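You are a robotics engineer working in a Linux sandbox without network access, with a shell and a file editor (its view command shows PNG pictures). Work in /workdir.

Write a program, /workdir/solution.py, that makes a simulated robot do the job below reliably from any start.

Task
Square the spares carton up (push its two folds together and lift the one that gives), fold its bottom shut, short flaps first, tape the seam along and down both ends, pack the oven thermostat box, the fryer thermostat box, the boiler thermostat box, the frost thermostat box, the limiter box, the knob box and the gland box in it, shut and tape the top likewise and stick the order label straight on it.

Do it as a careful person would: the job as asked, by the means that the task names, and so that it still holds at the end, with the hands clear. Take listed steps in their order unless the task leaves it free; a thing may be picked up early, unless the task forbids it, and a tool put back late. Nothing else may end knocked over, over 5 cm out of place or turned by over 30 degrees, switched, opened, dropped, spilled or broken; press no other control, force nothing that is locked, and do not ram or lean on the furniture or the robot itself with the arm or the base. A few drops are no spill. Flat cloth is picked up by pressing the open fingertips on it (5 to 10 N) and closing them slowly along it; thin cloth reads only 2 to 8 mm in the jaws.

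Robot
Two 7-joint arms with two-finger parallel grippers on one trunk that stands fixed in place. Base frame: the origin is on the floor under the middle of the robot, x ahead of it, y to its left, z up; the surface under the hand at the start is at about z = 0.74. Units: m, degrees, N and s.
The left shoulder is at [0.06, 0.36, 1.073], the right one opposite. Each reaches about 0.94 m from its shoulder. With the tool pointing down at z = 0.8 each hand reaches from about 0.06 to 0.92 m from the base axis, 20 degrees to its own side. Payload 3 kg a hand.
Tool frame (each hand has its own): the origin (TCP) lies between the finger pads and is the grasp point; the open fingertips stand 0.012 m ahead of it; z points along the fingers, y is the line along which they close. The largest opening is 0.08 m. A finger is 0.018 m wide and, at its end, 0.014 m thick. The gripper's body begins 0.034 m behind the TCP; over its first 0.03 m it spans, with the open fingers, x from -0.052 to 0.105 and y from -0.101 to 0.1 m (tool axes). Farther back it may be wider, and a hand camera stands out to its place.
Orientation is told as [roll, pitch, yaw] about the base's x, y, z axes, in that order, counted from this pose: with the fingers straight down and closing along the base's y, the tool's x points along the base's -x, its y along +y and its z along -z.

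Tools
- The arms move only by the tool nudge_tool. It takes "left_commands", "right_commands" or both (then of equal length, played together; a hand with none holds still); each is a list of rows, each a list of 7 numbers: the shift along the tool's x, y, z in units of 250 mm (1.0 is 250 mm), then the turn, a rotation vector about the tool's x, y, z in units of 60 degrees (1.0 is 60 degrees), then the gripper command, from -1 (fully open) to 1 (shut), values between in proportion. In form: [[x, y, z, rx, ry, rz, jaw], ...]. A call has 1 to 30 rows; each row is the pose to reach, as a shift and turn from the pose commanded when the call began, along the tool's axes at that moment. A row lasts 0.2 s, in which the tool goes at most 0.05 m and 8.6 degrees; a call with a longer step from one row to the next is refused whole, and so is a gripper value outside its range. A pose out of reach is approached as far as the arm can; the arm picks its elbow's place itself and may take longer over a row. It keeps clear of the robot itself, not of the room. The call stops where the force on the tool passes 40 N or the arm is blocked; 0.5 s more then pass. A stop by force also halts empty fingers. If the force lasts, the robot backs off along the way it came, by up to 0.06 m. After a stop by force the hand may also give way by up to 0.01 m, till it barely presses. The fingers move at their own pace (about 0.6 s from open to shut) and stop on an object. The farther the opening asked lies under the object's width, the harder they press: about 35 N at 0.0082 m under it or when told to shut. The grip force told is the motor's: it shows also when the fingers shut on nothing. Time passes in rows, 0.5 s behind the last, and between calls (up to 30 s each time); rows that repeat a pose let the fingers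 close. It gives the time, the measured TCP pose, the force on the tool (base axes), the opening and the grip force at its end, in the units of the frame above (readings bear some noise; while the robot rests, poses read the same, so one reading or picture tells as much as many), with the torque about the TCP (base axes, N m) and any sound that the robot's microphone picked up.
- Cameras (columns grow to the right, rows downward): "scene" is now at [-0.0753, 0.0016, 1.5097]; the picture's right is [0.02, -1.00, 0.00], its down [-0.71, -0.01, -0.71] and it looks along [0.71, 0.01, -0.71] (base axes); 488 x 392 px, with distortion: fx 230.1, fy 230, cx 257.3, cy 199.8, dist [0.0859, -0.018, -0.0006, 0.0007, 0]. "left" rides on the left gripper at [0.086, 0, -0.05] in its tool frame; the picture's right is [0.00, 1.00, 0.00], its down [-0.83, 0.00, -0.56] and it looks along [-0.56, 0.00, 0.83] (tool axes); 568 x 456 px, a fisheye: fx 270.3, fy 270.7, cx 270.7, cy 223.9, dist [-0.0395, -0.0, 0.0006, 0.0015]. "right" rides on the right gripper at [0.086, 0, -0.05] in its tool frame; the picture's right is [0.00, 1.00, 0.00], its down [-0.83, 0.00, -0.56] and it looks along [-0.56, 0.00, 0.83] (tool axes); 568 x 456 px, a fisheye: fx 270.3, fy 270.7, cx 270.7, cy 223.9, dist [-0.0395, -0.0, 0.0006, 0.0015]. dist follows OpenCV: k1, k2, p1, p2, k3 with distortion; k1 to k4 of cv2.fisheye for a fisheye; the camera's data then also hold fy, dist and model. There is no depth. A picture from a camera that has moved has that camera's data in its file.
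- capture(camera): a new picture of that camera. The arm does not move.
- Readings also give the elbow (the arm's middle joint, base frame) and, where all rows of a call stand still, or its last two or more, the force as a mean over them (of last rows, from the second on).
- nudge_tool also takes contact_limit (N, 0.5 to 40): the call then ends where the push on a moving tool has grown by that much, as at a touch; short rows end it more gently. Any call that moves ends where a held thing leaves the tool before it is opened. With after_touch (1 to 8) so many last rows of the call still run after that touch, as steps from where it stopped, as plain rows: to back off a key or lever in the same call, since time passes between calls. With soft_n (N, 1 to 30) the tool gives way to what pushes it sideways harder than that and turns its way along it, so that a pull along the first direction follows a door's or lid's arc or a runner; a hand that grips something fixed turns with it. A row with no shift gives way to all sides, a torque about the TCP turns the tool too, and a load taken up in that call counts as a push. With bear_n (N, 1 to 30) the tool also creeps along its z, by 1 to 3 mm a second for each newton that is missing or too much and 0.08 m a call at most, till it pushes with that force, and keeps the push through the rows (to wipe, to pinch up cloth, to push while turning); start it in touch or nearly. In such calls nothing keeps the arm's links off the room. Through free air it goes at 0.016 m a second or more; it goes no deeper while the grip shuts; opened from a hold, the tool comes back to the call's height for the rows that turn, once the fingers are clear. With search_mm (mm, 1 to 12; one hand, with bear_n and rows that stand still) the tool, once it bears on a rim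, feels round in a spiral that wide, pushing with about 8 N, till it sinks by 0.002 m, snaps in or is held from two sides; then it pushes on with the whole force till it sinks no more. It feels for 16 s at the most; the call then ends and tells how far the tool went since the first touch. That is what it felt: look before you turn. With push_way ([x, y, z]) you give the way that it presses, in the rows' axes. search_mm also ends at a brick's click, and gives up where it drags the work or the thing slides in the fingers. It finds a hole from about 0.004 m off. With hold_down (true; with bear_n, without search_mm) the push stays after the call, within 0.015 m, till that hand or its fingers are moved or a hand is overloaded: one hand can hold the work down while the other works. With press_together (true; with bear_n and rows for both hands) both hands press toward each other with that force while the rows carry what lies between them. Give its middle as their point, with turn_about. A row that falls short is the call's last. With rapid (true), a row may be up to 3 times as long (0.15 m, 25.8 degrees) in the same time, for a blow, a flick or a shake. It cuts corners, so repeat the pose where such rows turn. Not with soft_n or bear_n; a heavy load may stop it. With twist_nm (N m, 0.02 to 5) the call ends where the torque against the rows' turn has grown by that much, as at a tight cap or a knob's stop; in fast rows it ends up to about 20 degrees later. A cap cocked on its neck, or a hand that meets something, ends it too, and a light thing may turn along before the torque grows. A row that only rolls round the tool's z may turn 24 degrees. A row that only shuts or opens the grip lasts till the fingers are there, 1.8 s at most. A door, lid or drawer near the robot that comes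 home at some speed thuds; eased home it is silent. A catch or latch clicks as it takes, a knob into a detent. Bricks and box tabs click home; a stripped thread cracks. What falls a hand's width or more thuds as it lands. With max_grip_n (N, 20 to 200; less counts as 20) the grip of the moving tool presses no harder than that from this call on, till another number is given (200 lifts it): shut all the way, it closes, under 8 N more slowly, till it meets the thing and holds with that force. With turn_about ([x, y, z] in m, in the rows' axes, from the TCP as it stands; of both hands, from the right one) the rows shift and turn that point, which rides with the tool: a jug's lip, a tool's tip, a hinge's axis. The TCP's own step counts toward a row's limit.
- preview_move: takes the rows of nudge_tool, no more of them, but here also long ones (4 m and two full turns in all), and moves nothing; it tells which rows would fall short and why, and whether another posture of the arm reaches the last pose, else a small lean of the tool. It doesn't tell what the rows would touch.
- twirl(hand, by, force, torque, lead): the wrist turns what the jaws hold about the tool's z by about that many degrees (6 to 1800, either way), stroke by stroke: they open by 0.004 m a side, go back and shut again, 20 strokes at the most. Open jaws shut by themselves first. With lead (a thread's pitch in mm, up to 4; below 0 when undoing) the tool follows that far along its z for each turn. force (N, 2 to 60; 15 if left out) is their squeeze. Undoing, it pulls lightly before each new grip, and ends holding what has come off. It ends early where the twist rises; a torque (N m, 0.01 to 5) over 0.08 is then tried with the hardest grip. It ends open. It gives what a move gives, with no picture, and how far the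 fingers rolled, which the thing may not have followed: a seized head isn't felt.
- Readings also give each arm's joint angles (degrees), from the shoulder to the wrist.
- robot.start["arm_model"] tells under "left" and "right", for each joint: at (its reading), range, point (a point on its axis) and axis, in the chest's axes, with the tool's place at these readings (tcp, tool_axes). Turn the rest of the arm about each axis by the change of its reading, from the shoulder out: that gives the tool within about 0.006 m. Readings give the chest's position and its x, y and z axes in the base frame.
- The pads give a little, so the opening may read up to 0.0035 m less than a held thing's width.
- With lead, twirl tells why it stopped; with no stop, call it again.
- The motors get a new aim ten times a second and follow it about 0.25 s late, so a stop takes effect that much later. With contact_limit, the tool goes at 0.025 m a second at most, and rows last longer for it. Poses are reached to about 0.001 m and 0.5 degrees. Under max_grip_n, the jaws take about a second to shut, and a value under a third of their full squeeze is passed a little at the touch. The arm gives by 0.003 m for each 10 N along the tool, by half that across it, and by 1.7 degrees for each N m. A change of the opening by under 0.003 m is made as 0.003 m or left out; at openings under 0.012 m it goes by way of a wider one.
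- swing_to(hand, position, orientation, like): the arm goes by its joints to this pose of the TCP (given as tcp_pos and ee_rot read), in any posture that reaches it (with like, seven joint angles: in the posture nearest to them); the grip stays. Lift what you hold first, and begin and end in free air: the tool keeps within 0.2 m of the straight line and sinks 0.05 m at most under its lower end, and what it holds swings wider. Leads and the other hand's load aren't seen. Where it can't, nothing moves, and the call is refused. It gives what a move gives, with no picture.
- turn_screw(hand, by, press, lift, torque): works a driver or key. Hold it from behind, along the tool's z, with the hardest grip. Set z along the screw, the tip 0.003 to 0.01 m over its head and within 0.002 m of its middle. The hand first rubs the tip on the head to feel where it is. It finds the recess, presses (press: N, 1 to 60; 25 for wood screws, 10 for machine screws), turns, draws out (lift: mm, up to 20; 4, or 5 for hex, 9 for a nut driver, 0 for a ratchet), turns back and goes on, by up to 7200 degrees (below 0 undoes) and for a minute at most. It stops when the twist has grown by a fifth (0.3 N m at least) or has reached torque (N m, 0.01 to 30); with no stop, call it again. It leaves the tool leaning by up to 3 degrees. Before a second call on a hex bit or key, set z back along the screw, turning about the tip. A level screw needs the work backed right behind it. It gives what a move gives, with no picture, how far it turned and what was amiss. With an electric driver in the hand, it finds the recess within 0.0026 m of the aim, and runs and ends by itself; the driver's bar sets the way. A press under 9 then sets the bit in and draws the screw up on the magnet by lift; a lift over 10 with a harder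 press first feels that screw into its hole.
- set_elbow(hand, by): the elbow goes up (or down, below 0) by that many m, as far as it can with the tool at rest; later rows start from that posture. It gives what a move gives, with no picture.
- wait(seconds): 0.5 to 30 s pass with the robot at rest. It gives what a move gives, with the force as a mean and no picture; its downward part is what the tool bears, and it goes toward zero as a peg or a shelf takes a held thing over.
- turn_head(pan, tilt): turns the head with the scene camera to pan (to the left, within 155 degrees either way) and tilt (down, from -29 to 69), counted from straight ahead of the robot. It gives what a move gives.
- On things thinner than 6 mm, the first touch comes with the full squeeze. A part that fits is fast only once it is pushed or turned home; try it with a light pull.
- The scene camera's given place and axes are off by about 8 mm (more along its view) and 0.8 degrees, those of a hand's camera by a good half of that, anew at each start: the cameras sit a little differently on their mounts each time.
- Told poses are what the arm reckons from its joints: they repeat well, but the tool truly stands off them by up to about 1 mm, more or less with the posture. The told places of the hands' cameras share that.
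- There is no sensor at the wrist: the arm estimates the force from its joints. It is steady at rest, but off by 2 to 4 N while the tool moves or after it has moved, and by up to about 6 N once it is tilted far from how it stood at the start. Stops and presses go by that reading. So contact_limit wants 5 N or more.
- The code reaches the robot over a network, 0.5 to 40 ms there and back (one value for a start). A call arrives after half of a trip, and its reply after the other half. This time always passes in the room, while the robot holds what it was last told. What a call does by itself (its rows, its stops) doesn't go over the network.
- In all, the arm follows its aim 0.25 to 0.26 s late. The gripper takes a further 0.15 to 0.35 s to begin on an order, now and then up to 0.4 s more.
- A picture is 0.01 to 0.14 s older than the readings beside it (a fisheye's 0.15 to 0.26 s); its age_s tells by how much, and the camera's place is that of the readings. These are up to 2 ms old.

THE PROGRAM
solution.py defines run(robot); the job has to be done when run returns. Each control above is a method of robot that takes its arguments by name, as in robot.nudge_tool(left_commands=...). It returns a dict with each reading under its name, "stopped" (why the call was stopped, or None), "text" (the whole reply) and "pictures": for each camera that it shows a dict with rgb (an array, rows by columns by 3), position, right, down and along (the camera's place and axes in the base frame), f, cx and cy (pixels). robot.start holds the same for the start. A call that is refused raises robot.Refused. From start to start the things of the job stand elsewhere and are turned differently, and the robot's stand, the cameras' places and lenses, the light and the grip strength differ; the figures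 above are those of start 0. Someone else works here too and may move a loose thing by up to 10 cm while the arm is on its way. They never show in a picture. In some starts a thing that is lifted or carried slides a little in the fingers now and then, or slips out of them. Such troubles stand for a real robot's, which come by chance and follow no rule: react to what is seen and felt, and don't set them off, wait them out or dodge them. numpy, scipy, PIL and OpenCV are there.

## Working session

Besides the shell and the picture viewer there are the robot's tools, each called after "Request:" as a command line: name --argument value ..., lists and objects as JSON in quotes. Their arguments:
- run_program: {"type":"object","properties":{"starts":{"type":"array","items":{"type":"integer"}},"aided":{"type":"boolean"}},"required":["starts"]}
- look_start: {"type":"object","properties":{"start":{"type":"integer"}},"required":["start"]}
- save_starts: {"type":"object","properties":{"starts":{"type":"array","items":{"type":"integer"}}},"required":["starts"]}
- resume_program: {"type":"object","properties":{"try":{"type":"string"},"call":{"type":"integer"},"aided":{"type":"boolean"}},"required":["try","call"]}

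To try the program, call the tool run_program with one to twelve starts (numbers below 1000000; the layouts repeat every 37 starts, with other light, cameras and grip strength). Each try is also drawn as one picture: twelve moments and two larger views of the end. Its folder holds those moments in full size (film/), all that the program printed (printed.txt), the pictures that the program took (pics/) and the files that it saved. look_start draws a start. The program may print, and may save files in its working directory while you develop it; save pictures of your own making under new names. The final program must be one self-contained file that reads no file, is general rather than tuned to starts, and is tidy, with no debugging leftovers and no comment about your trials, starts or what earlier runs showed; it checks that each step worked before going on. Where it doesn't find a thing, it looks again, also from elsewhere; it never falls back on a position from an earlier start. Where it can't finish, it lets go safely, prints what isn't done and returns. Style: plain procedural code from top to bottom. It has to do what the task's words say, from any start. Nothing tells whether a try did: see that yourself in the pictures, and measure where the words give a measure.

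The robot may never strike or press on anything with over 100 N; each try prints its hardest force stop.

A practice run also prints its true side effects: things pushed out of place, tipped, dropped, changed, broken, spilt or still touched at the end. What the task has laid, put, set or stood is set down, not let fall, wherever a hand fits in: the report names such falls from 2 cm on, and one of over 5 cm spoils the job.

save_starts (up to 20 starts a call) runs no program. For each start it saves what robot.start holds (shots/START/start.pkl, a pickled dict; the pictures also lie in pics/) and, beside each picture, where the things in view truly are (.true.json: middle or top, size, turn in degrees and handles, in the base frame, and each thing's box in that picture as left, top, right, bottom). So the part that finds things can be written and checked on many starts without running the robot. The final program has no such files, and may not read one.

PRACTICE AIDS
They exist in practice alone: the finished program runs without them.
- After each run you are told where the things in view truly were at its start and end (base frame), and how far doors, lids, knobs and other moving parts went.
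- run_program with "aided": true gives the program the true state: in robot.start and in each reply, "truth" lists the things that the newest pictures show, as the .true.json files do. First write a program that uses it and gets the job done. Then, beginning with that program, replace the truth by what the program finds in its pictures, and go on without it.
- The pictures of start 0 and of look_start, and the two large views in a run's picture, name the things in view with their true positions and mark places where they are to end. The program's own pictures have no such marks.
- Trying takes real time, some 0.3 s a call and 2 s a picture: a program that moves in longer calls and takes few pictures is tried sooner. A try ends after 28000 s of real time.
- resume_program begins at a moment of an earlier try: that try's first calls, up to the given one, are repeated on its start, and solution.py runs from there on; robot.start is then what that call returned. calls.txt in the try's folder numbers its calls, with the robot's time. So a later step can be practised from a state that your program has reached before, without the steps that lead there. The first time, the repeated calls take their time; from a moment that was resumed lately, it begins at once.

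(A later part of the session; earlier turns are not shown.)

View /workdir/view/a.png

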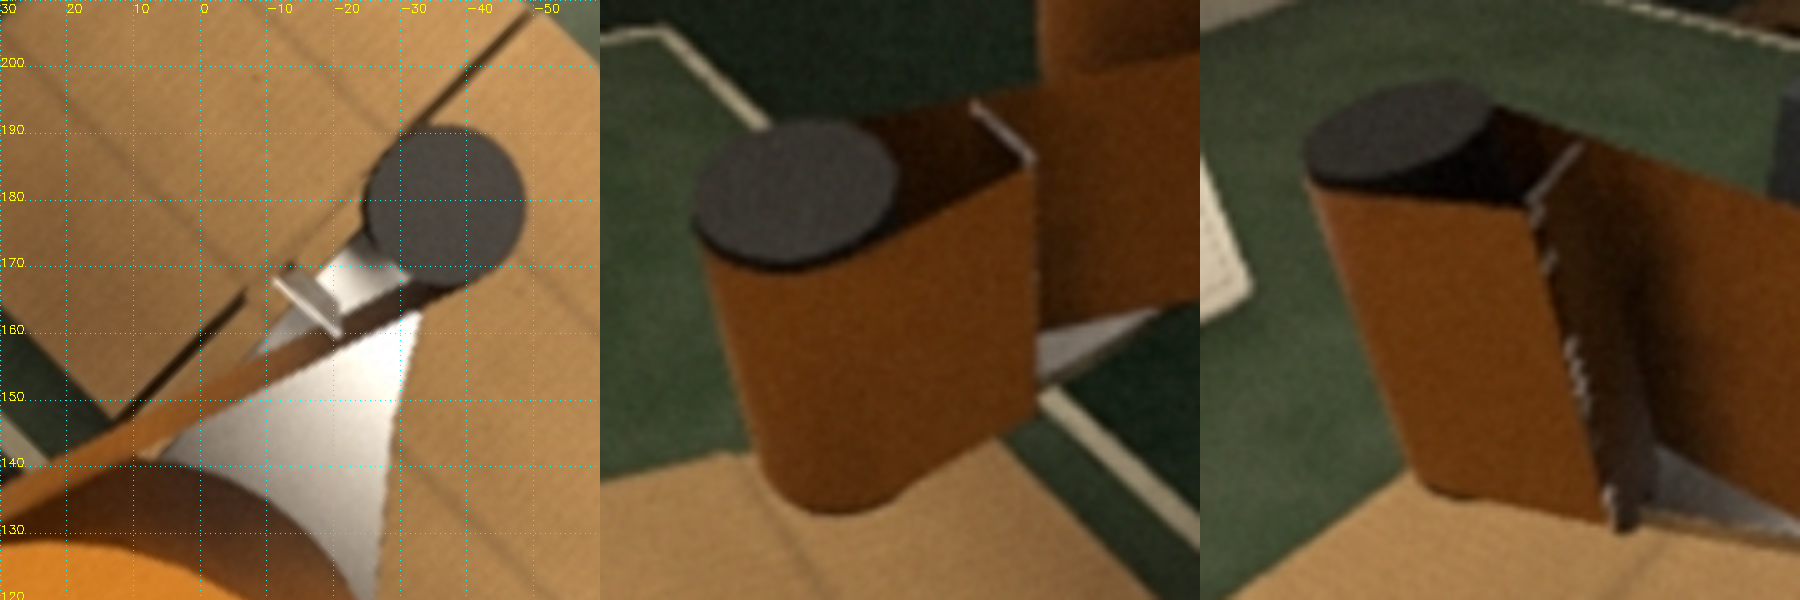

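```bash
cd /workdir; ls; ls dev runs; cat dev/base.py
```

```text
dev
pics
runs
shots
solution.py
start0
view
dev:
base.py
cam.py
e1.py
e2.py
e3.py
e4.py
e5.py
e6.py
e7.py
e8.py
e9.py
g1.py
kin.py
mk.sh
mont.py
off.py
pr.sh

runs:
003_start5
004_start5
005_start5
006_start5
007_start5
008_start5
009_start5
010_start5
011_start5
012_start5
013_start5
014_start5
015_start5
import numpy as np, cv2, time, pickle, os
from scipy.spatial.transform import Rotation as Rot

R0 = np.diag([-1.0, 1.0, -1.0])
class G: pass
S = G()
def A(*v): return np.array(v, float)
def unit(v):
    v = np.asarray(v, float); return v / np.linalg.norm(v)
def rpy(r, p, y): return Rot.from_euler('xyz', [r, p, y], degrees=True).as_matrix() @ R0
def to_rpy(R): return Rot.from_matrix(R @ R0.T).as_euler('xyz', degrees=True)
def rot(axis, deg): return Rot.from_rotvec(unit(axis) * np.radians(deg)).as_matrix()
def frame(z, y):
    z = unit(z); y = np.asarray(y, float); y = unit(y - z * (y @ z)); return np.column_stack([np.cross(y, z), y, z])
def look(pos_cam, target, right):
    al = unit(np.asarray(target) - pos_cam); r = np.asarray(right, float); r = unit(r - al * (r @ al)); d = np.cross(al, r)
    C = np.column_stack([r, d, al]); Ct = np.array([[0, 1, 0], [-0.827, 0, -0.562], [-0.562, 0, 0.827]]).T
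    R = Rot.from_matrix(C @ Ct.T).as_matrix()
    return np.asarray(pos_cam) - R @ A(0.086, 0, -0.05), R
def init(robot):
    S.robot = robot; S.r = robot.start; S.cmd = {}; S.jaw = {}; S.n = 0
    for h in ('left', 'right'):
        S.cmd[h] = pose(h)
        o = S.r[h + '_opening']
        S.jaw[h] = 1.0 if S.r[h + '_finger_force'] > 8 else jawv(o)
def jawv(o): return float(np.clip(1 - o / 0.04, -1, 1))
def pose(h): return np.array(S.r[h + '_tcp_pos'], float), rpy(*S.r[h + '_ee_rot'])
def force(h): return np.array(S.r[h + '_ft_force'], float)
def show(tag=''):
    r = S.r
    print(f"[{tag}] t={r['clock']} stop={r['stopped']}")
    for h in ('left', 'right'):
        print('   ', h, r[h + '_tcp_pos'], r[h + '_ee_rot'], 'F', r[h + '_ft_force'], 'T', r[h + '_ft_torque'], 'o', r[h + '_opening'], r[h + '_finger_force'], 'q', r[h + '_joint angles'])
    extra = [l for l in r['text'].split('\n') if not l.startswith(('left_', 'right_', 'clock', 'chest', 'head', 'pictures'))]
    if extra: print('    >>', ' | '.join(extra))
def interp(a, b, n):
    rv = Rot.from_matrix(a[1].T @ b[1]).as_rotvec()
    return [(a[0] + (b[0] - a[0]) * k / n, a[1] @ Rot.from_rotvec(rv * k / n).as_matrix()) for k in range(1, n + 1)]
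def steps(a, b, step, turn):
    ang = np.degrees(np.linalg.norm(Rot.from_matrix(a[1].T @ b[1]).as_rotvec()))
    return max(1, int(np.ceil(max(np.linalg.norm(b[0] - a[0]) / step, ang / turn) - 1e-6)))
def play(paths, jaws=None, **kw):
    """paths: {hand: [(p,R),...]} equal lengths."""
    jaws = jaws or {}
    n = len(next(iter(paths.values())))
    for i in range(0, n, 30):
        args = {}
        for h, path in paths.items():
            p0, Rc = S.cmd[h]; rows = []
            for k, (p, R) in enumerate(path[i:i + 30]):
                j = jaws.get(h, S.jaw[h]); j = j[i + k] if isinstance(j, list) else j
                rows.append([*map(float, Rc.T @ (p - p0) / 0.25), *map(float, np.degrees(Rot.from_matrix(Rc.T @ R).as_rotvec()) / 60), float(j)])
            args[h + '_commands'] = rows; S.jaw[h] = rows[-1][6]
        S.r = S.robot.nudge_tool(**args, **kw)
        for h, path in paths.items():
            end = path[i:i + 30][-1]
            off = np.linalg.norm(pose(h)[0] - end[0])
            S.cmd[h] = pose(h) if (S.r['stopped'] or off > 0.015 or 'bear_n' in kw or 'soft_n' in kw) else end
        if S.r['stopped']: return False
    return True
def go(step=0.04, turn=8, jaws=None, hold=0, kw=None, **targets):
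    """targets: hand=(p,R) or list of them"""
    T = {h: (t if isinstance(t, list) else [t]) for h, t in targets.items()}
    cur = {h: S.cmd[h] for h in T}; paths = {h: [] for h in T}
    for k in range(len(next(iter(T.values())))):
        nxt = {h: (np.asarray(T[h][k][0], float), cur[h][1] if T[h][k][1] is None else T[h][k][1]) for h in T}
        n = max(steps(cur[h], nxt[h], step, turn) for h in T)
        for h in T: paths[h] += interp(cur[h], nxt[h], n)
        cur = nxt
    for h in T: paths[h] += [cur[h]] * hold
    return play(paths, jaws, **(kw or {}))
def rel(h, d, **kw): return go(**{h: (S.cmd[h][0] + np.asarray(d, float), None)}, **kw)
def grip(h, opening, rows=2, **kw): return play({h: [S.cmd[h]] * rows}, {h: jawv(opening)}, **kw)
def swing(h, p, R, like=None):
    a = dict(hand=h, position=[float(v) for v in p], orientation=[float(v) for v in to_rpy(R)])
    if like is not None: a['like'] = [float(v) for v in like]
    S.r = S.robot.swing_to(**a); S.cmd[h] = (np.asarray(p, float), R)
    if S.r['stopped']: S.cmd[h] = pose(h)
def snap(cam, tag=None):
    r = S.robot.capture(camera=cam); S.r = {**S.r, **r}
    pic = r['pictures'][cam]
    if tag:
        pickle.dump({'pic': pic, 'truth': r.get('truth'), 'r': {k: v for k, v in r.items() if k not in ('pictures',)}}, open(f'{tag}.pkl', 'wb'))
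    return pic
def truth(r=None):
    t = (r or S.r).get('truth') or []
    if isinstance(t, dict): t = t.get('things', t)
    return {x['name']: x for x in t}
def brief(tag=''):
    r = S.r; T = truth(); out = []
    short = lambda n: ''.join(w[0] for w in n[14:].split())
    for n, t in sorted(T.items()):
        if n.startswith('spares carton') and 'now' in t: out.append(f"{short(n)}={t['now']}")
        elif n in ('spares carton', 'red tape gun'): out.append(f"{n.split()[-1]}={t['centre']} y{t['yaw']} t{t['tilt']}")
        elif n == 'spares carton inside': out.append(f"in={t['top']} y{t['yaw']}")
    f = lambda v: '[' + ' '.join(f'{x:.4f}' for x in v) + ']'
    g = lambda v: '[' + ' '.join(f'{x:.1f}' for x in v) + ']'
    snd = [l for l in r['text'].split('\n') if not l.startswith(('left', 'right', 'clock', 'chest', 'head', 'pictures', 'taken'))]
    print(f"{tag} t={r['clock']} {'STOP ' + str(r['stopped']) if r['stopped'] else ''} L{f(r['left_tcp_pos'])} F{g(r['left_ft_force'])} o{r['left_opening']} R{f(r['right_tcp_pos'])} F{g(r['right_ft_force'])} o{r['right_opening']}", ' | '.join(snd))
    if out: print('      ', ' '.join(out))
def mini(tag, *names):
    T = truth(); g = lambda v: '[' + ' '.join(f'{x:.1f}' for x in v) + ']'
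    short = {''.join(w[0] for w in n[14:].split()): t['now'] for n, t in T.items() if n.startswith('spares carton') and 'now' in t}
    if 'lw' not in short and 'bw' in short: short['lw'] = round(180 - short['bw'], 1)
    if 'lw' not in short and 'rw' in short: short['lw'] = short['rw']
    c = T.get('spares carton inside', {})
    print(tag, 'STOP ' + S.r['stopped'][:70] if S.r['stopped'] else '', g(force('left')), g(force('right')), ' '.join(f'{n}={short.get(n)}' for n in names), c.get('top'), c.get('yaw'))
```

```bash
cd /workdir/dev; cat cam.py kin.py off.py mk.sh pr.sh mont.py; cat e5.py; cat e8.py; cat e9.py; cat g1.py
```

```text
def cam_axes(pic): return np.column_stack([pic['right'], pic['down'], pic['along']])
def project(pic, P):
    P = np.asarray(P, float); q = (P.reshape(-1, 3) - pic['position']) @ cam_axes(pic); k = pic['dist']
    if pic['model'] == 'fisheye':
        r = np.hypot(q[:, 0], q[:, 1]) + 1e-12; t = np.arctan2(r, q[:, 2]); t2 = t * t
        s = t * (1 + t2 * (k[0] + t2 * (k[1] + t2 * (k[2] + t2 * k[3])))) / r; x, y = q[:, 0] * s, q[:, 1] * s
    else:
        z = np.maximum(q[:, 2], 1e-3); a, b = q[:, 0] / z, q[:, 1] / z; r2 = np.minimum(a * a + b * b, 4.0)
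        s = 1 + r2 * (k[0] + r2 * (k[1] + r2 * k[4]))
        x = a * s + 2 * k[2] * a * b + k[3] * (r2 + 2 * a * a); y = b * s + k[2] * (r2 + 2 * b * b) + 2 * k[3] * a * b
    return np.column_stack([pic['f'] * x + pic['cx'], pic['fy'] * y + pic['cy']]).reshape(P.shape[:-1] + (2,))
def rays(pic, uv):
    uv = np.asarray(uv, float).reshape(-1, 2); K = np.array([[pic['f'], 0, pic['cx']], [0, pic['fy'], pic['cy']], [0, 0, 1]]); k = np.asarray(pic['dist'], float)
    if pic['model'] == 'fisheye':
        x, y = (uv[:, 0] - pic['cx']) / pic['f'], (uv[:, 1] - pic['cy']) / pic['fy']; td = np.hypot(x, y) + 1e-12; t = td.copy()
        for _ in range(8): t = td / (1 + t * t * (k[0] + t * t * (k[1] + t * t * (k[2] + t * t * k[3]))))
        d = np.column_stack([np.sin(t) * x / td, np.sin(t) * y / td, np.cos(t)])
    else:
        n = cv2.undistortPoints(uv.reshape(-1, 1, 2), K, k).reshape(-1, 2); d = np.column_stack([n, np.ones(len(n))]); d /= np.linalg.norm(d, axis=1)[:, None]
    return d @ cam_axes(pic).T
def on_plane(pic, uv, z):
    d = rays(pic, uv); return pic['position'] + d * ((z - pic['position'][2]) / d[:, 2])[:, None]
def ortho(pic, origin, ex, ey, w, h, res):
    """picture of the plane through origin; columns along ex, rows along ey"""
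    i, j = np.meshgrid(np.arange(w), np.arange(h))
    P = np.asarray(origin) + res * (i[..., None] * np.asarray(ex) + j[..., None] * np.asarray(ey))
    uv = project(pic, P).astype(np.float32)
    return cv2.remap(pic['rgb'], uv[..., 0], uv[..., 1], cv2.INTER_LINEAR)
import numpy as np, pickle
from scipy.spatial.transform import Rotation as Rot
from base import *
st=pickle.load(open('/workdir/shots/5/start.pkl','rb'))
AM=st['arm_model']; CH=np.array(st['chest position'])
def rodr(a,t):
    K=np.array([[0,-a[2],a[1]],[a[2],0,-a[0]],[-a[1],a[0],0]]); return np.eye(3)+np.sin(t)*K+(1-np.cos(t))*K@K
def fk(h,q):
    m=AM[h]; R=np.eye(3); t=np.zeros(3); pts=[];axs=[]
    for i in range(7):
        a=unit(m['axis'][i]); p=np.array(m['point'][i])
        pts.append(R@p+t+CH); axs.append(R@a)
        Ri=rodr(a,np.radians(q[i]-m['at'][i])); t=R@(p-Ri@p)+t; R=R@Ri
    return R@np.array(m['tcp'])+t+CH, R@np.array(m['tool_axes']).T, np.array(pts), np.array(axs)
def ik(h,p,R,q0,it=100,margin=3):
    q=np.array(q0,float); rg=np.array(AM[h]['range'])
    for k in range(it):
        P,Q,pts,axs=fk(h,q)
        e=np.r_[p-P,0.3*Rot.from_matrix(R@Q.T).as_rotvec()]
        if np.linalg.norm(e)<3e-4: return q,True
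        J=np.vstack([np.cross(axs,P-pts).T,0.3*axs.T])
        dq=J.T@np.linalg.solve(J@J.T+1e-4*np.eye(6),e)
        dq*=min(1,0.3/np.abs(dq).max())
        q=np.clip(q+np.degrees(dq),rg[:,0]+margin,rg[:,1]-margin)
    return q,False
if __name__=='__main__':
    for h in AM:
        print(np.round(fk(h,[0,0,0,90,0,90,0])[0],3)); print(np.round(fk(h,[0,0,0,90,0,90,0])[1],2));print(np.round(fk(h,[0,0,0,90,0,90,0])[2],3));print(np.round(fk(h,[0,0,0,90,0,90,0])[3],2))
    print(fk('right',[66.2, 56.4, -72.8, 119.6, 55.0, 43.2, 47.7])[0])
exec(open('/workdir/dev/base.py').read()); exec(open('/workdir/dev/cam.py').read())
import json,glob
def load(path):
    d=json.load(open(path[:-4]+'.json')); d={k:(np.array(v) if isinstance(v,list) else v) for k,v in d.items()}
    d['rgb']=cv2.imread(path)[...,::-1].copy(); return d
def save(name,rgb): cv2.imwrite('/workdir/view/'+name+'.png',np.ascontiguousarray(rgb[...,::-1]))
def topview(pic,x0,x1,y0,y1,z,res=0.0004,grid=0.02):
    im=ortho(pic,(x1,y1,z),(0,-1,0),(-1,0,0),int((y1-y0)/res),int((x1-x0)/res),res).copy()
    if grid:
        for x in np.arange(np.ceil(x0/grid)*grid,x1,grid):
            r=int(round((x1-x)/res)); im[r:r+1,::4]=(0,255,255); cv2.putText(im,f'{x:.2f}',(0,r),0,0.35,(255,255,0),1)
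        for y in np.arange(np.ceil(y0/grid)*grid,y1,grid):
            c=int(round((y1-y)/res)); im[::4,c:c+1]=(0,255,255); cv2.putText(im,f'{y:.2f}',(c-15,10),0,0.35,(255,255,0),1)
    return im
def triang(obs):
    Am=np.zeros((3,3));b=np.zeros(3)
    for pic,uv in obs:
        d=rays(pic,uv)[0]; M=np.eye(3)-np.outer(d,d); Am+=M; b+=M@pic['position']
    p=np.linalg.solve(Am,b); return p,[np.round(project(pic,p)-uv,1) for pic,uv in obs]
#!/bin/bash
cd /workdir/dev; cat "$@" > ../solution.py
#!/bin/bash
d=$(ls -d /workdir/runs/*/ | sort | tail -1); [ -n "$1" ] && d=$(ls -d /workdir/runs/$1*/)
sed -e 's/left joints allow a turn[^|]*| right joints allow a turn[^]]*\]//' -e 's/spares carton //g' $d/printed.txt | grep -v '^ *>> *$'
import sys,cv2,numpy as np
# mont.py out scale cols files... ; file may be path:x0,y0,x1,y1
out,sc,cols=sys.argv[1],float(sys.argv[2]),int(sys.argv[3])
ims=[]
for f in sys.argv[4:]:
    crop=None;flip=False
    if f.endswith('!'): flip=True; f=f[:-1]
    if ':' in f: f,c=f.split(':'); crop=list(map(int,c.split(',')))
    im=cv2.imread(f)
    if crop: im=im[crop[1]:crop[3],crop[0]:crop[2]]
    if flip: im=im[::-1,::-1].copy()
    im=cv2.resize(im,None,fx=sc,fy=sc,interpolation=cv2.INTER_CUBIC if sc>1 else cv2.INTER_AREA)
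    cv2.putText(im,f.split('/')[-1][:-4],(3,14),0,0.45,(0,255,255),1)
    ims.append(im)
H=max(i.shape[0] for i in ims);W=max(i.shape[1] for i in ims)
ims=[cv2.copyMakeBorder(i,0,H-i.shape[0],0,W-i.shape[1],cv2.BORDER_CONSTANT) for i in ims]
while len(ims)%cols: ims.append(np.zeros_like(ims[0]))
cv2.imwrite('/workdir/view/'+out+'.png',np.vstack([np.hstack(ims[i:i+cols]) for i in range(0,len(ims),cols)]))

def edge_pose(e, inward, lean):
    """pose whose leading fingertip edge is at e; camera on the inward side"""
    a = np.radians(lean); i = A(*inward); z = i * np.sin(a) + A(0, 0, -np.cos(a)); x = i * np.cos(a) + A(0, 0, np.sin(a))
    R = np.column_stack([x, np.cross(z, x), z])
    return e - R @ A(0.009, 0, 0.012), R
def run(robot):
    init(robot)
    L = lambda y, z, a=11: edge_pose(A(0.635, y, z), (0, -1, 0), a)
    Rr = lambda y, z, a=11: edge_pose(A(0.635, y, z), (0, 1, 0), a)
    go(left=L(0.2, 0.86), right=Rr(-0.23, 0.86), jaws={'left': jawv(0.06), 'right': jawv(0.06)}); show('above')
    go(left=L(0.198, 0.744), right=Rr(-0.228, 0.75), step=0.02, hold=2); brief('down')
    snap('left'); snap('right')
    for k in (0, 4, 7, 10, 13):
        go(left=L(0.19 - k / 1000, 0.744), right=Rr(-0.22 + k / 1000, 0.75), step=0.004, hold=2); brief(f'push{k}')
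        if S.r['stopped']: break
    snap('left'); snap('right')
    for th in (5, 8, 12, 16, 20):
        c, s = np.cos(np.radians(th)), np.sin(np.radians(th))
        go(left=L(0.18, 0.744), right=Rr(-0.04 - 0.17 * c, 0.744 + 0.17 * s), step=0.004, hold=1); brief(f'th{th}')
        if S.r['stopped']: break
    snap('left'); snap('right'); snap('scene')

def edge_pose(e, inward, lean, cam=1):
    a = np.radians(lean); i = A(*inward); z = i * np.sin(a) + A(0, 0, -np.cos(a)); x = cam * (i * np.cos(a) + A(0, 0, np.sin(a)))
    R = np.column_stack([x, np.cross(z, x), z])
    return e - R @ A(0.009 * cam, 0, 0.012), R
def run(robot):
    init(robot)
    L = lambda y, z, a=11, cam=1: edge_pose(A(0.635, y, z), (0, -1, 0), a, cam)
    Rr = lambda y, z, a=11: edge_pose(A(0.635, y, z), (0, 1, 0), a)
    def state(th, phi, yc, aL, aR, push):
        c = A(yc, 0.744); l = c + 0.24 * A(np.cos(np.radians(phi)), np.sin(np.radians(phi)))
        r = c + 0.17 * A(-np.cos(np.radians(th - phi)), np.sin(np.radians(th - phi)))
        d = unit(r - l) * push
        return L(*(l + d), aL), Rr(*(r - d), aR)
    S.cmd['left'], S.cmd['right'] = state(100, 40, -0.06, 45, 35, 0.003)
    for th, phi, yc, aL, aR in ((110, 42, -0.06, 55, 35), (120, 44, -0.06, 65, 35), (130, 45, -0.06, 72, 35), (140, 47, -0.06, 80, 35)):
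        l, r = state(th, phi, yc, aL, aR, 0.002)
        go(left=l, right=r, step=0.006, turn=3); mini(f'{th}', 'lw')
        if S.r['stopped']: break
    snap('scene')
    for th, phi, yc, aL, aR in ((130, 45, -0.06, 72, 35), (120, 44, -0.06, 65, 35), (110, 42, -0.06, 55, 35), (100, 40, -0.06, 45, 35), (90, 35, -0.06, 45, 35), (80, 31, -0.06, 45, 35), (70, 27, -0.06, 45, 35)):
        l, r = state(th, phi, yc, aL, aR, 0.0)
        go(left=l, right=r, step=0.006, turn=3); mini(f'{th}', 'lw')
    snap('scene')

def edge_pose(e, inward, lean, cam=1):
    a = np.radians(lean); i = A(*inward); z = i * np.sin(a) + A(0, 0, -np.cos(a)); x = cam * (i * np.cos(a) + A(0, 0, np.sin(a)))
    R = np.column_stack([x, np.cross(z, x), z])
    return e - R @ A(0.009 * cam, 0, 0.012), R
def run(robot):
    init(robot)
    L = lambda y, z, a=11, cam=1: edge_pose(A(0.635, y, z), (0, -1, 0), a, cam)
    Rr = lambda y, z, a=11: edge_pose(A(0.635, y, z), (0, 1, 0), a)
    def state(th, phi, yc, aL, aR, push):
        c = A(yc, 0.744); l = c + 0.24 * A(np.cos(np.radians(phi)), np.sin(np.radians(phi)))
        r = c + 0.17 * A(-np.cos(np.radians(th - phi)), np.sin(np.radians(th - phi)))
        d = unit(r - l) * push
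        return L(*(l + d), aL), Rr(*(r - d), aR)
    S.cmd['left'], S.cmd['right'] = state(100, 40, -0.06, 45, 35, 0.003)
    for th, phi, yc, aL, aR in ((110, 42, -0.06, 55, 35), (120, 44, -0.06, 65, 35), (130, 45, -0.06, 72, 35), (115, 38, -0.09, 72, 35), (100, 28, -0.12, 68, 35), (95, 18, -0.15, 68, 35), (93, 8, -0.16, 68, 35)):
        l, r = state(th, phi, yc, aL, aR, 0.002)
        go(left=l, right=r, step=0.006, turn=3); mini(f'{th}', 'lw')
        if S.r['stopped']: break
    snap('scene')
    rel('left', (0, 0.02, 0.0), step=0.002); mini('relL', 'lw')
    rel('left', (0, 0.02, 0.04), step=0.01); mini('relL', 'lw')
    for k in range(5):
        rel('right', (0, -0.015, 0.002), step=0.003); mini('relR', 'lw')
    rel('right', (0, -0.03, 0.08), step=0.02); mini('relR', 'lw')
    S.r = robot.wait(seconds=10); mini('wait', 'lw')
    snap('scene')

def run(robot):
    init(robot)
    D = rpy(0, 0, 0)
    go(right=(A(0.612, -0.342, 0.88), D), jaws={'right': jawv(0.06)})
    go(right=(A(0.612, -0.342, 0.769), D), step=0.02, hold=1); snap('right')
    grip('right', -0.01, 4); show('grip')
    go(right=(A(0.612, -0.342, 0.95), D), step=0.015, hold=3); show('lift'); snap('right'); brief()
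    go(right=(A(0.5, -0.1, 1.0), rpy(0, 0, 45)), step=0.02, turn=4, hold=3); show('mid')
    p, R = S.cmd['right']; g = lambda a, b, c: p + rot((0, 0, 1), 45) @ A(a, b, c)
    roller = g(0.183, -0.033, 0)
    for c, right in ((g(0.18, -0.02, 0.16), (-1, 0, 0)), (g(0.2, 0.11, 0.04), (-1, -1, 0)), (g(0.31, 0.02, 0.04), (-1, 0.5, 0))):
        pl, Rl = look(c, roller, right)
        try:
            swing('left', pl, Rl)
        except robot.Refused as e:
            print(e); continue
        snap('left'); brief()
    snap('scene')
```

View /workdir/start0/pics/000_scene.png

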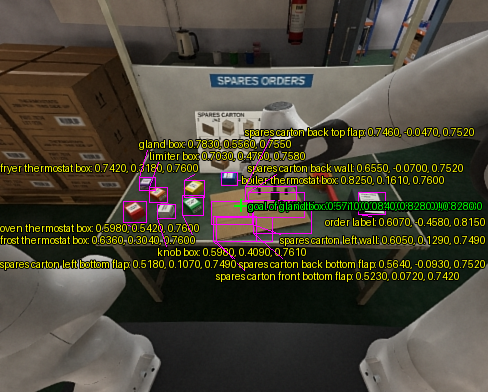

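```bash
cd /workdir; ls view pics | head -80; cat shots/5/pics/000_scene.true.json 2>/dev/null | head -150; ls shots/5 shots/5/pics
```

```text
pics:

view:
a.png
b.png
{"time_s": 0.0, "things": [{"name": "spares carton", "centre": [0.635, 0.07, 0.742], "size": [0.24, 0.101, 0.004], "yaw": -90.0, "tilt": 0, "foot_top_z": [0.74, 0.743]}, {"name": "oven thermostat box", "centre": [0.53, 0.245, 0.76], "size": [0.052, 0.074, 0.04], "yaw": -113.0, "tilt": 0, "foot_top_z": [0.74, 0.78], "box": [193, 212, 213, 231]}, {"name": "spares carton inside", "top": [0.59, 0.07, 0.828], "size": [0.228, 0.158], "yaw": -90.0}, {"name": "fryer thermostat box", "centre": [0.645, 0.265, 0.76], "size": [0.052, 0.074, 0.04], "yaw": -93.0, "tilt": 0, "foot_top_z": [0.74, 0.78], "box": [196, 197, 210, 212]}, {"name": "boiler thermostat box", "centre": [0.841, 0.105, 0.76], "size": [0.052, 0.074, 0.04], "yaw": 126.0, "tilt": 0, "foot_top_z": [0.74, 0.78], "box": [229, 173, 243, 187]}, {"name": "frost thermostat box", "centre": [0.593, 0.42, 0.76], "size": [0.052, 0.074, 0.04], "yaw": 90.0, "tilt": 0, "foot_top_z": [0.74, 0.78], "box": [161, 204, 178, 220]}, {"name": "limiter box", "centre": [0.909, 0.337, 0.758], "size": [0.046, 0.06, 0.036], "yaw": 97.0, "tilt": 0, "foot_top_z": [0.74, 0.776], "box": [194, 168, 204, 179]}, {"name": "knob box", "centre": [0.897, 0.27, 0.761], "size": [0.048, 0.05, 0.042], "yaw": -177.0, "tilt": 0, "foot_top_z": [0.74, 0.782], "box": [205, 169, 215, 179]}, {"name": "gland box", "centre": [0.822, 0.192, 0.755], "size": [0.046, 0.06, 0.03], "yaw": 82.0, "tilt": 0, "foot_top_z": [0.74, 0.77], "box": [216, 178, 227, 188]}, {"name": "order label", "centre": [0.675, -0.485, 0.815], "size": [0.076, 0.114, 0.0], "yaw": -90.0, "tilt": 0, "foot_top_z": [0.814, 0.816], "box":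 [337, 183, 360, 198]}, {"name": "spares carton back bottom flap", "centre": [0.541, -0.1, 0.752], "handles": [[0.506, -0.139, 0.752]], "moves": "turns", "axis": [0.0, -1.0, 0.0], "pivot": [0.584, -0.1, 0.752], "now": 0.0, "shut_open": [90.0, 0.0], "box": [251, 212, 300, 226]}, {"name": "spares carton back wall", "centre": [0.635, -0.1, 0.752], "moves": "turns", "axis": [-1.0, 0.0, 0.0], "pivot": [0.635, -0.22, 0.75], "now": 178.0, "shut_open": [90.0, 0.0], "box": [250, 198, 297, 213]}, {"name": "spares carton front bottom flap", "centre": [0.541, 0.07, 0.742], "handles": [[0.506, 0.109, 0.742]], "moves": "turns", "axis": [0.0, 1.0, 0.0], "pivot": [0.584, 0.07, 0.742], "now": 0.0, "shut_open": [90.0, 0.0], "box": [215, 214, 264, 229]}, {"name": "spares carton back top flap", "centre": [0.729, -0.1, 0.752], "handles": [[0.764, -0.1, 0.752]], "moves": "turns", "axis": [0.0, 1.0, 0.0], "pivot": [0.686, -0.1, 0.752], "now": 0.0, "shut_open": [90.0, 0.0], "box": [251, 188, 293, 199]}, {"name": "red tape gun", "centre": [0.654, -0.325, 0.769], "size": [0.307, 0.125, 0.058], "yaw": 0.0, "tilt": 0, "foot_top_z": [0.74, 0.798], "handles": [[0.56, -0.342, 0.769]], "box": [301, 178, 330, 224]}, {"name": "spares carton left bottom flap", "centre": [0.545, 0.105, 0.749], "handles": [[0.51, 0.078, 0.75]], "moves": "turns", "axis": [0.0, -1.0, 0.03], "pivot": [0.588, 0.105, 0.749], "now": 0.0, "shut_open": [90.0, 0.0], "box": [215, 212, 249, 227]}]}shots/5:
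pics
start.pkl

shots/5/pics:
000_left.json
000_left.png
000_left.true.json
000_right.json
000_right.png
000_right.true.json
000_scene.json
000_scene.png
000_scene.true.json
```

```bash
cd /workdir; ls runs/015_start5/pics runs/014_start5/pics runs/004_start5/pics | head -80; cat runs/015_start5/calls.txt | head -30; dev/pr.sh 015 | cut -c1-250
```

```text
runs/004_start5/pics:
000_left.json
000_left.png
000_right.json
000_right.png
000_scene.json
000_scene.png
002_right.json
002_right.png
005_right.json
005_right.png
008_right.json
008_right.png
011_right.json
011_right.png
014_right.json
014_right.png
016_right.json
016_right.png
019_right.json
019_right.png
021_right.json
021_right.png

runs/014_start5/pics:
000_left.json
000_left.png
000_right.json
000_right.png
000_scene.json
000_scene.png
003_right.json
003_right.png
007_right.json
007_right.png

runs/015_start5/pics:
000_left.json
000_left.png
000_right.json
000_right.png
000_scene.json
000_scene.png
003_right.json
003_right.png
007_right.json
007_right.png
011_left.json
011_left.png
014_left.json
014_left.png
016_left.json
016_left.png
017_scene.json
017_scene.png
1 2.0 s nudge_tool
2 3.9 s nudge_tool
3 3.9 s capture
4 5.8 s nudge_tool
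5 9.6 s nudge_tool
6 9.6 s capture
7 13.5 s nudge_tool
8 16.2 s swing_to
9 16.2 s capture
10 19.1 s swing_to
11 19.1 s capture
12 21.5 s swing_to
13 21.5 s capture
14 21.5 s capture
[grip] t=5.8 stop=None
    left [0.5472, 0.3656, 1.0565] [0.0, 0.0, 0.0] F [-2.7, 0.0, 0.5] T [0.12, -0.32, -0.1] o 0.0799 0.1 q [-0.9, -9.3, 0.2, 131.5, 0.0, 57.8, -0.7]
    right [0.6114, -0.342, 0.7686] [-0.1, 0.0, 0.0] F [-0.2, 1.5, -0.9] T [0.03, -0.12, 0.33] o 0.0218 28.7 q [6.2, 32.2, -3.8, 124.8, 4.9, 23.1, -1.6]
    >> right joints allow a turn about the tool's z of: [160.0, -250.0]
[lift] t=9.6 stop=None
    left [0.5474, 0.3656, 1.0564] [0.0, 0.0, 0.0] F [-2.8, -0.4, -0.2] T [0.19, -0.28, -0.11] o 0.0799 0.0 q [-0.9, -9.3, 0.2, 131.5, 0.0, 57.8, -0.7]
    right [0.6119, -0.3423, 0.9497] [0.1, -0.1, 0.0] F [0.3, 0.8, -4.4] T [-0.08, 0.29, -0.04] o 0.0218 29.1 q [7.5, 9.7, -5.7, 125.5, 1.5, 44.8, 0.7]
    >> right joints allow a turn about the tool's z of: [120.0, -210.0]
 t=9.6  L[0.5474 0.3656 1.0564] F[-2.8 -0.4 -0.2] o0.0799 R[0.6119 -0.3423 0.9497] F[0.3 0.8 -4.4] o0.0218 
       gun=[0.654, -0.325, 0.95] y0.0 t0 carton=[0.635, 0.07, 0.742] y-90.0 t0 bw=178.0 in=[0.59, 0.07, 0.828] y-90.0 rbf=-0.0 rtf=-0.0 rw=2.0
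[mid] t=13.5 stop=None
    left [0.5473, 0.3656, 1.0564] [0.0, 0.0, 0.0] F [-2.6, -0.9, -0.5] T [0.24, -0.26, 0.01] o 0.0799 0.1 q [-0.9, -9.3, 0.2, 131.5, 0.0, 57.8, -0.7]
    right [0.4995, -0.1003, 1.0] [-0.1, -0.1, 45.0] F [0.1, -0.8, -4.1] T [0.01, 0.05, 0.02] o 0.0218 28.3 q [21.3, -1.4, 9.3, 131.4, 0.2, 49.9, -14.6]
    >> right joints allow a turn about the tool's z of: [130.0, -190.0]
 t=16.2  L[0.6476 0.0515 1.0692] F[-0.2 -0.3 -0.6] o0.0799 R[0.4995 -0.1005 0.9999] F[0.4 -1.0 -4.2] o0.0218 
       gun=[0.517, -0.059, 1.0] y45.0 t0 bbf=0.0 bw=178.0 fbf=0.0 in=[0.59, 0.07, 0.828] y-90.0 lw=2.0 rbf=-0.0 rw=2.0
 t=19.1  L[0.6093 0.0611 0.9740] F[-1.8 2.4 -2.5] o0.0795 R[0.5002 -0.1007 1.0001] F[-0.1 -2.5 -4.0] o0.0218 
       gun=[0.515, -0.061, 0.987] y45.0 t17 bbf=0.0 fbf=0.0 in=[0.59, 0.07, 0.828] y-90.0 lbf=0.0 ltf=0.0 lw=2.0 rbf=-0.0
 t=21.5  L[0.6779 0.0646 0.9735] F[-3.9 -3.6 -1.4] o0.0799 R[0.4999 -0.1002 0.9996] F[0.3 -0.1 -4.3] o0.0218 
       gun=[0.515, -0.061, 0.986] y45.0 t18 bbf=0.0 ftf=0.0 in=[0.59, 0.07, 0.828] y-90.0 lbf=0.0 ltf=0.0 lw=2.0 rbf=-0.0
```

```bash
cd /workdir; python3 dev/mont.py a 1.0 2 runs/015_start5/pics/011_left.png runs/015_start5/pics/014_left.png runs/015_start5/pics/016_left.png runs/015_start5/pics/007_right.png; python3 dev/mont.py b 3 1 runs/015_start5/pics/011_left.png:120,80,440,380
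```

```text
(no output)
```

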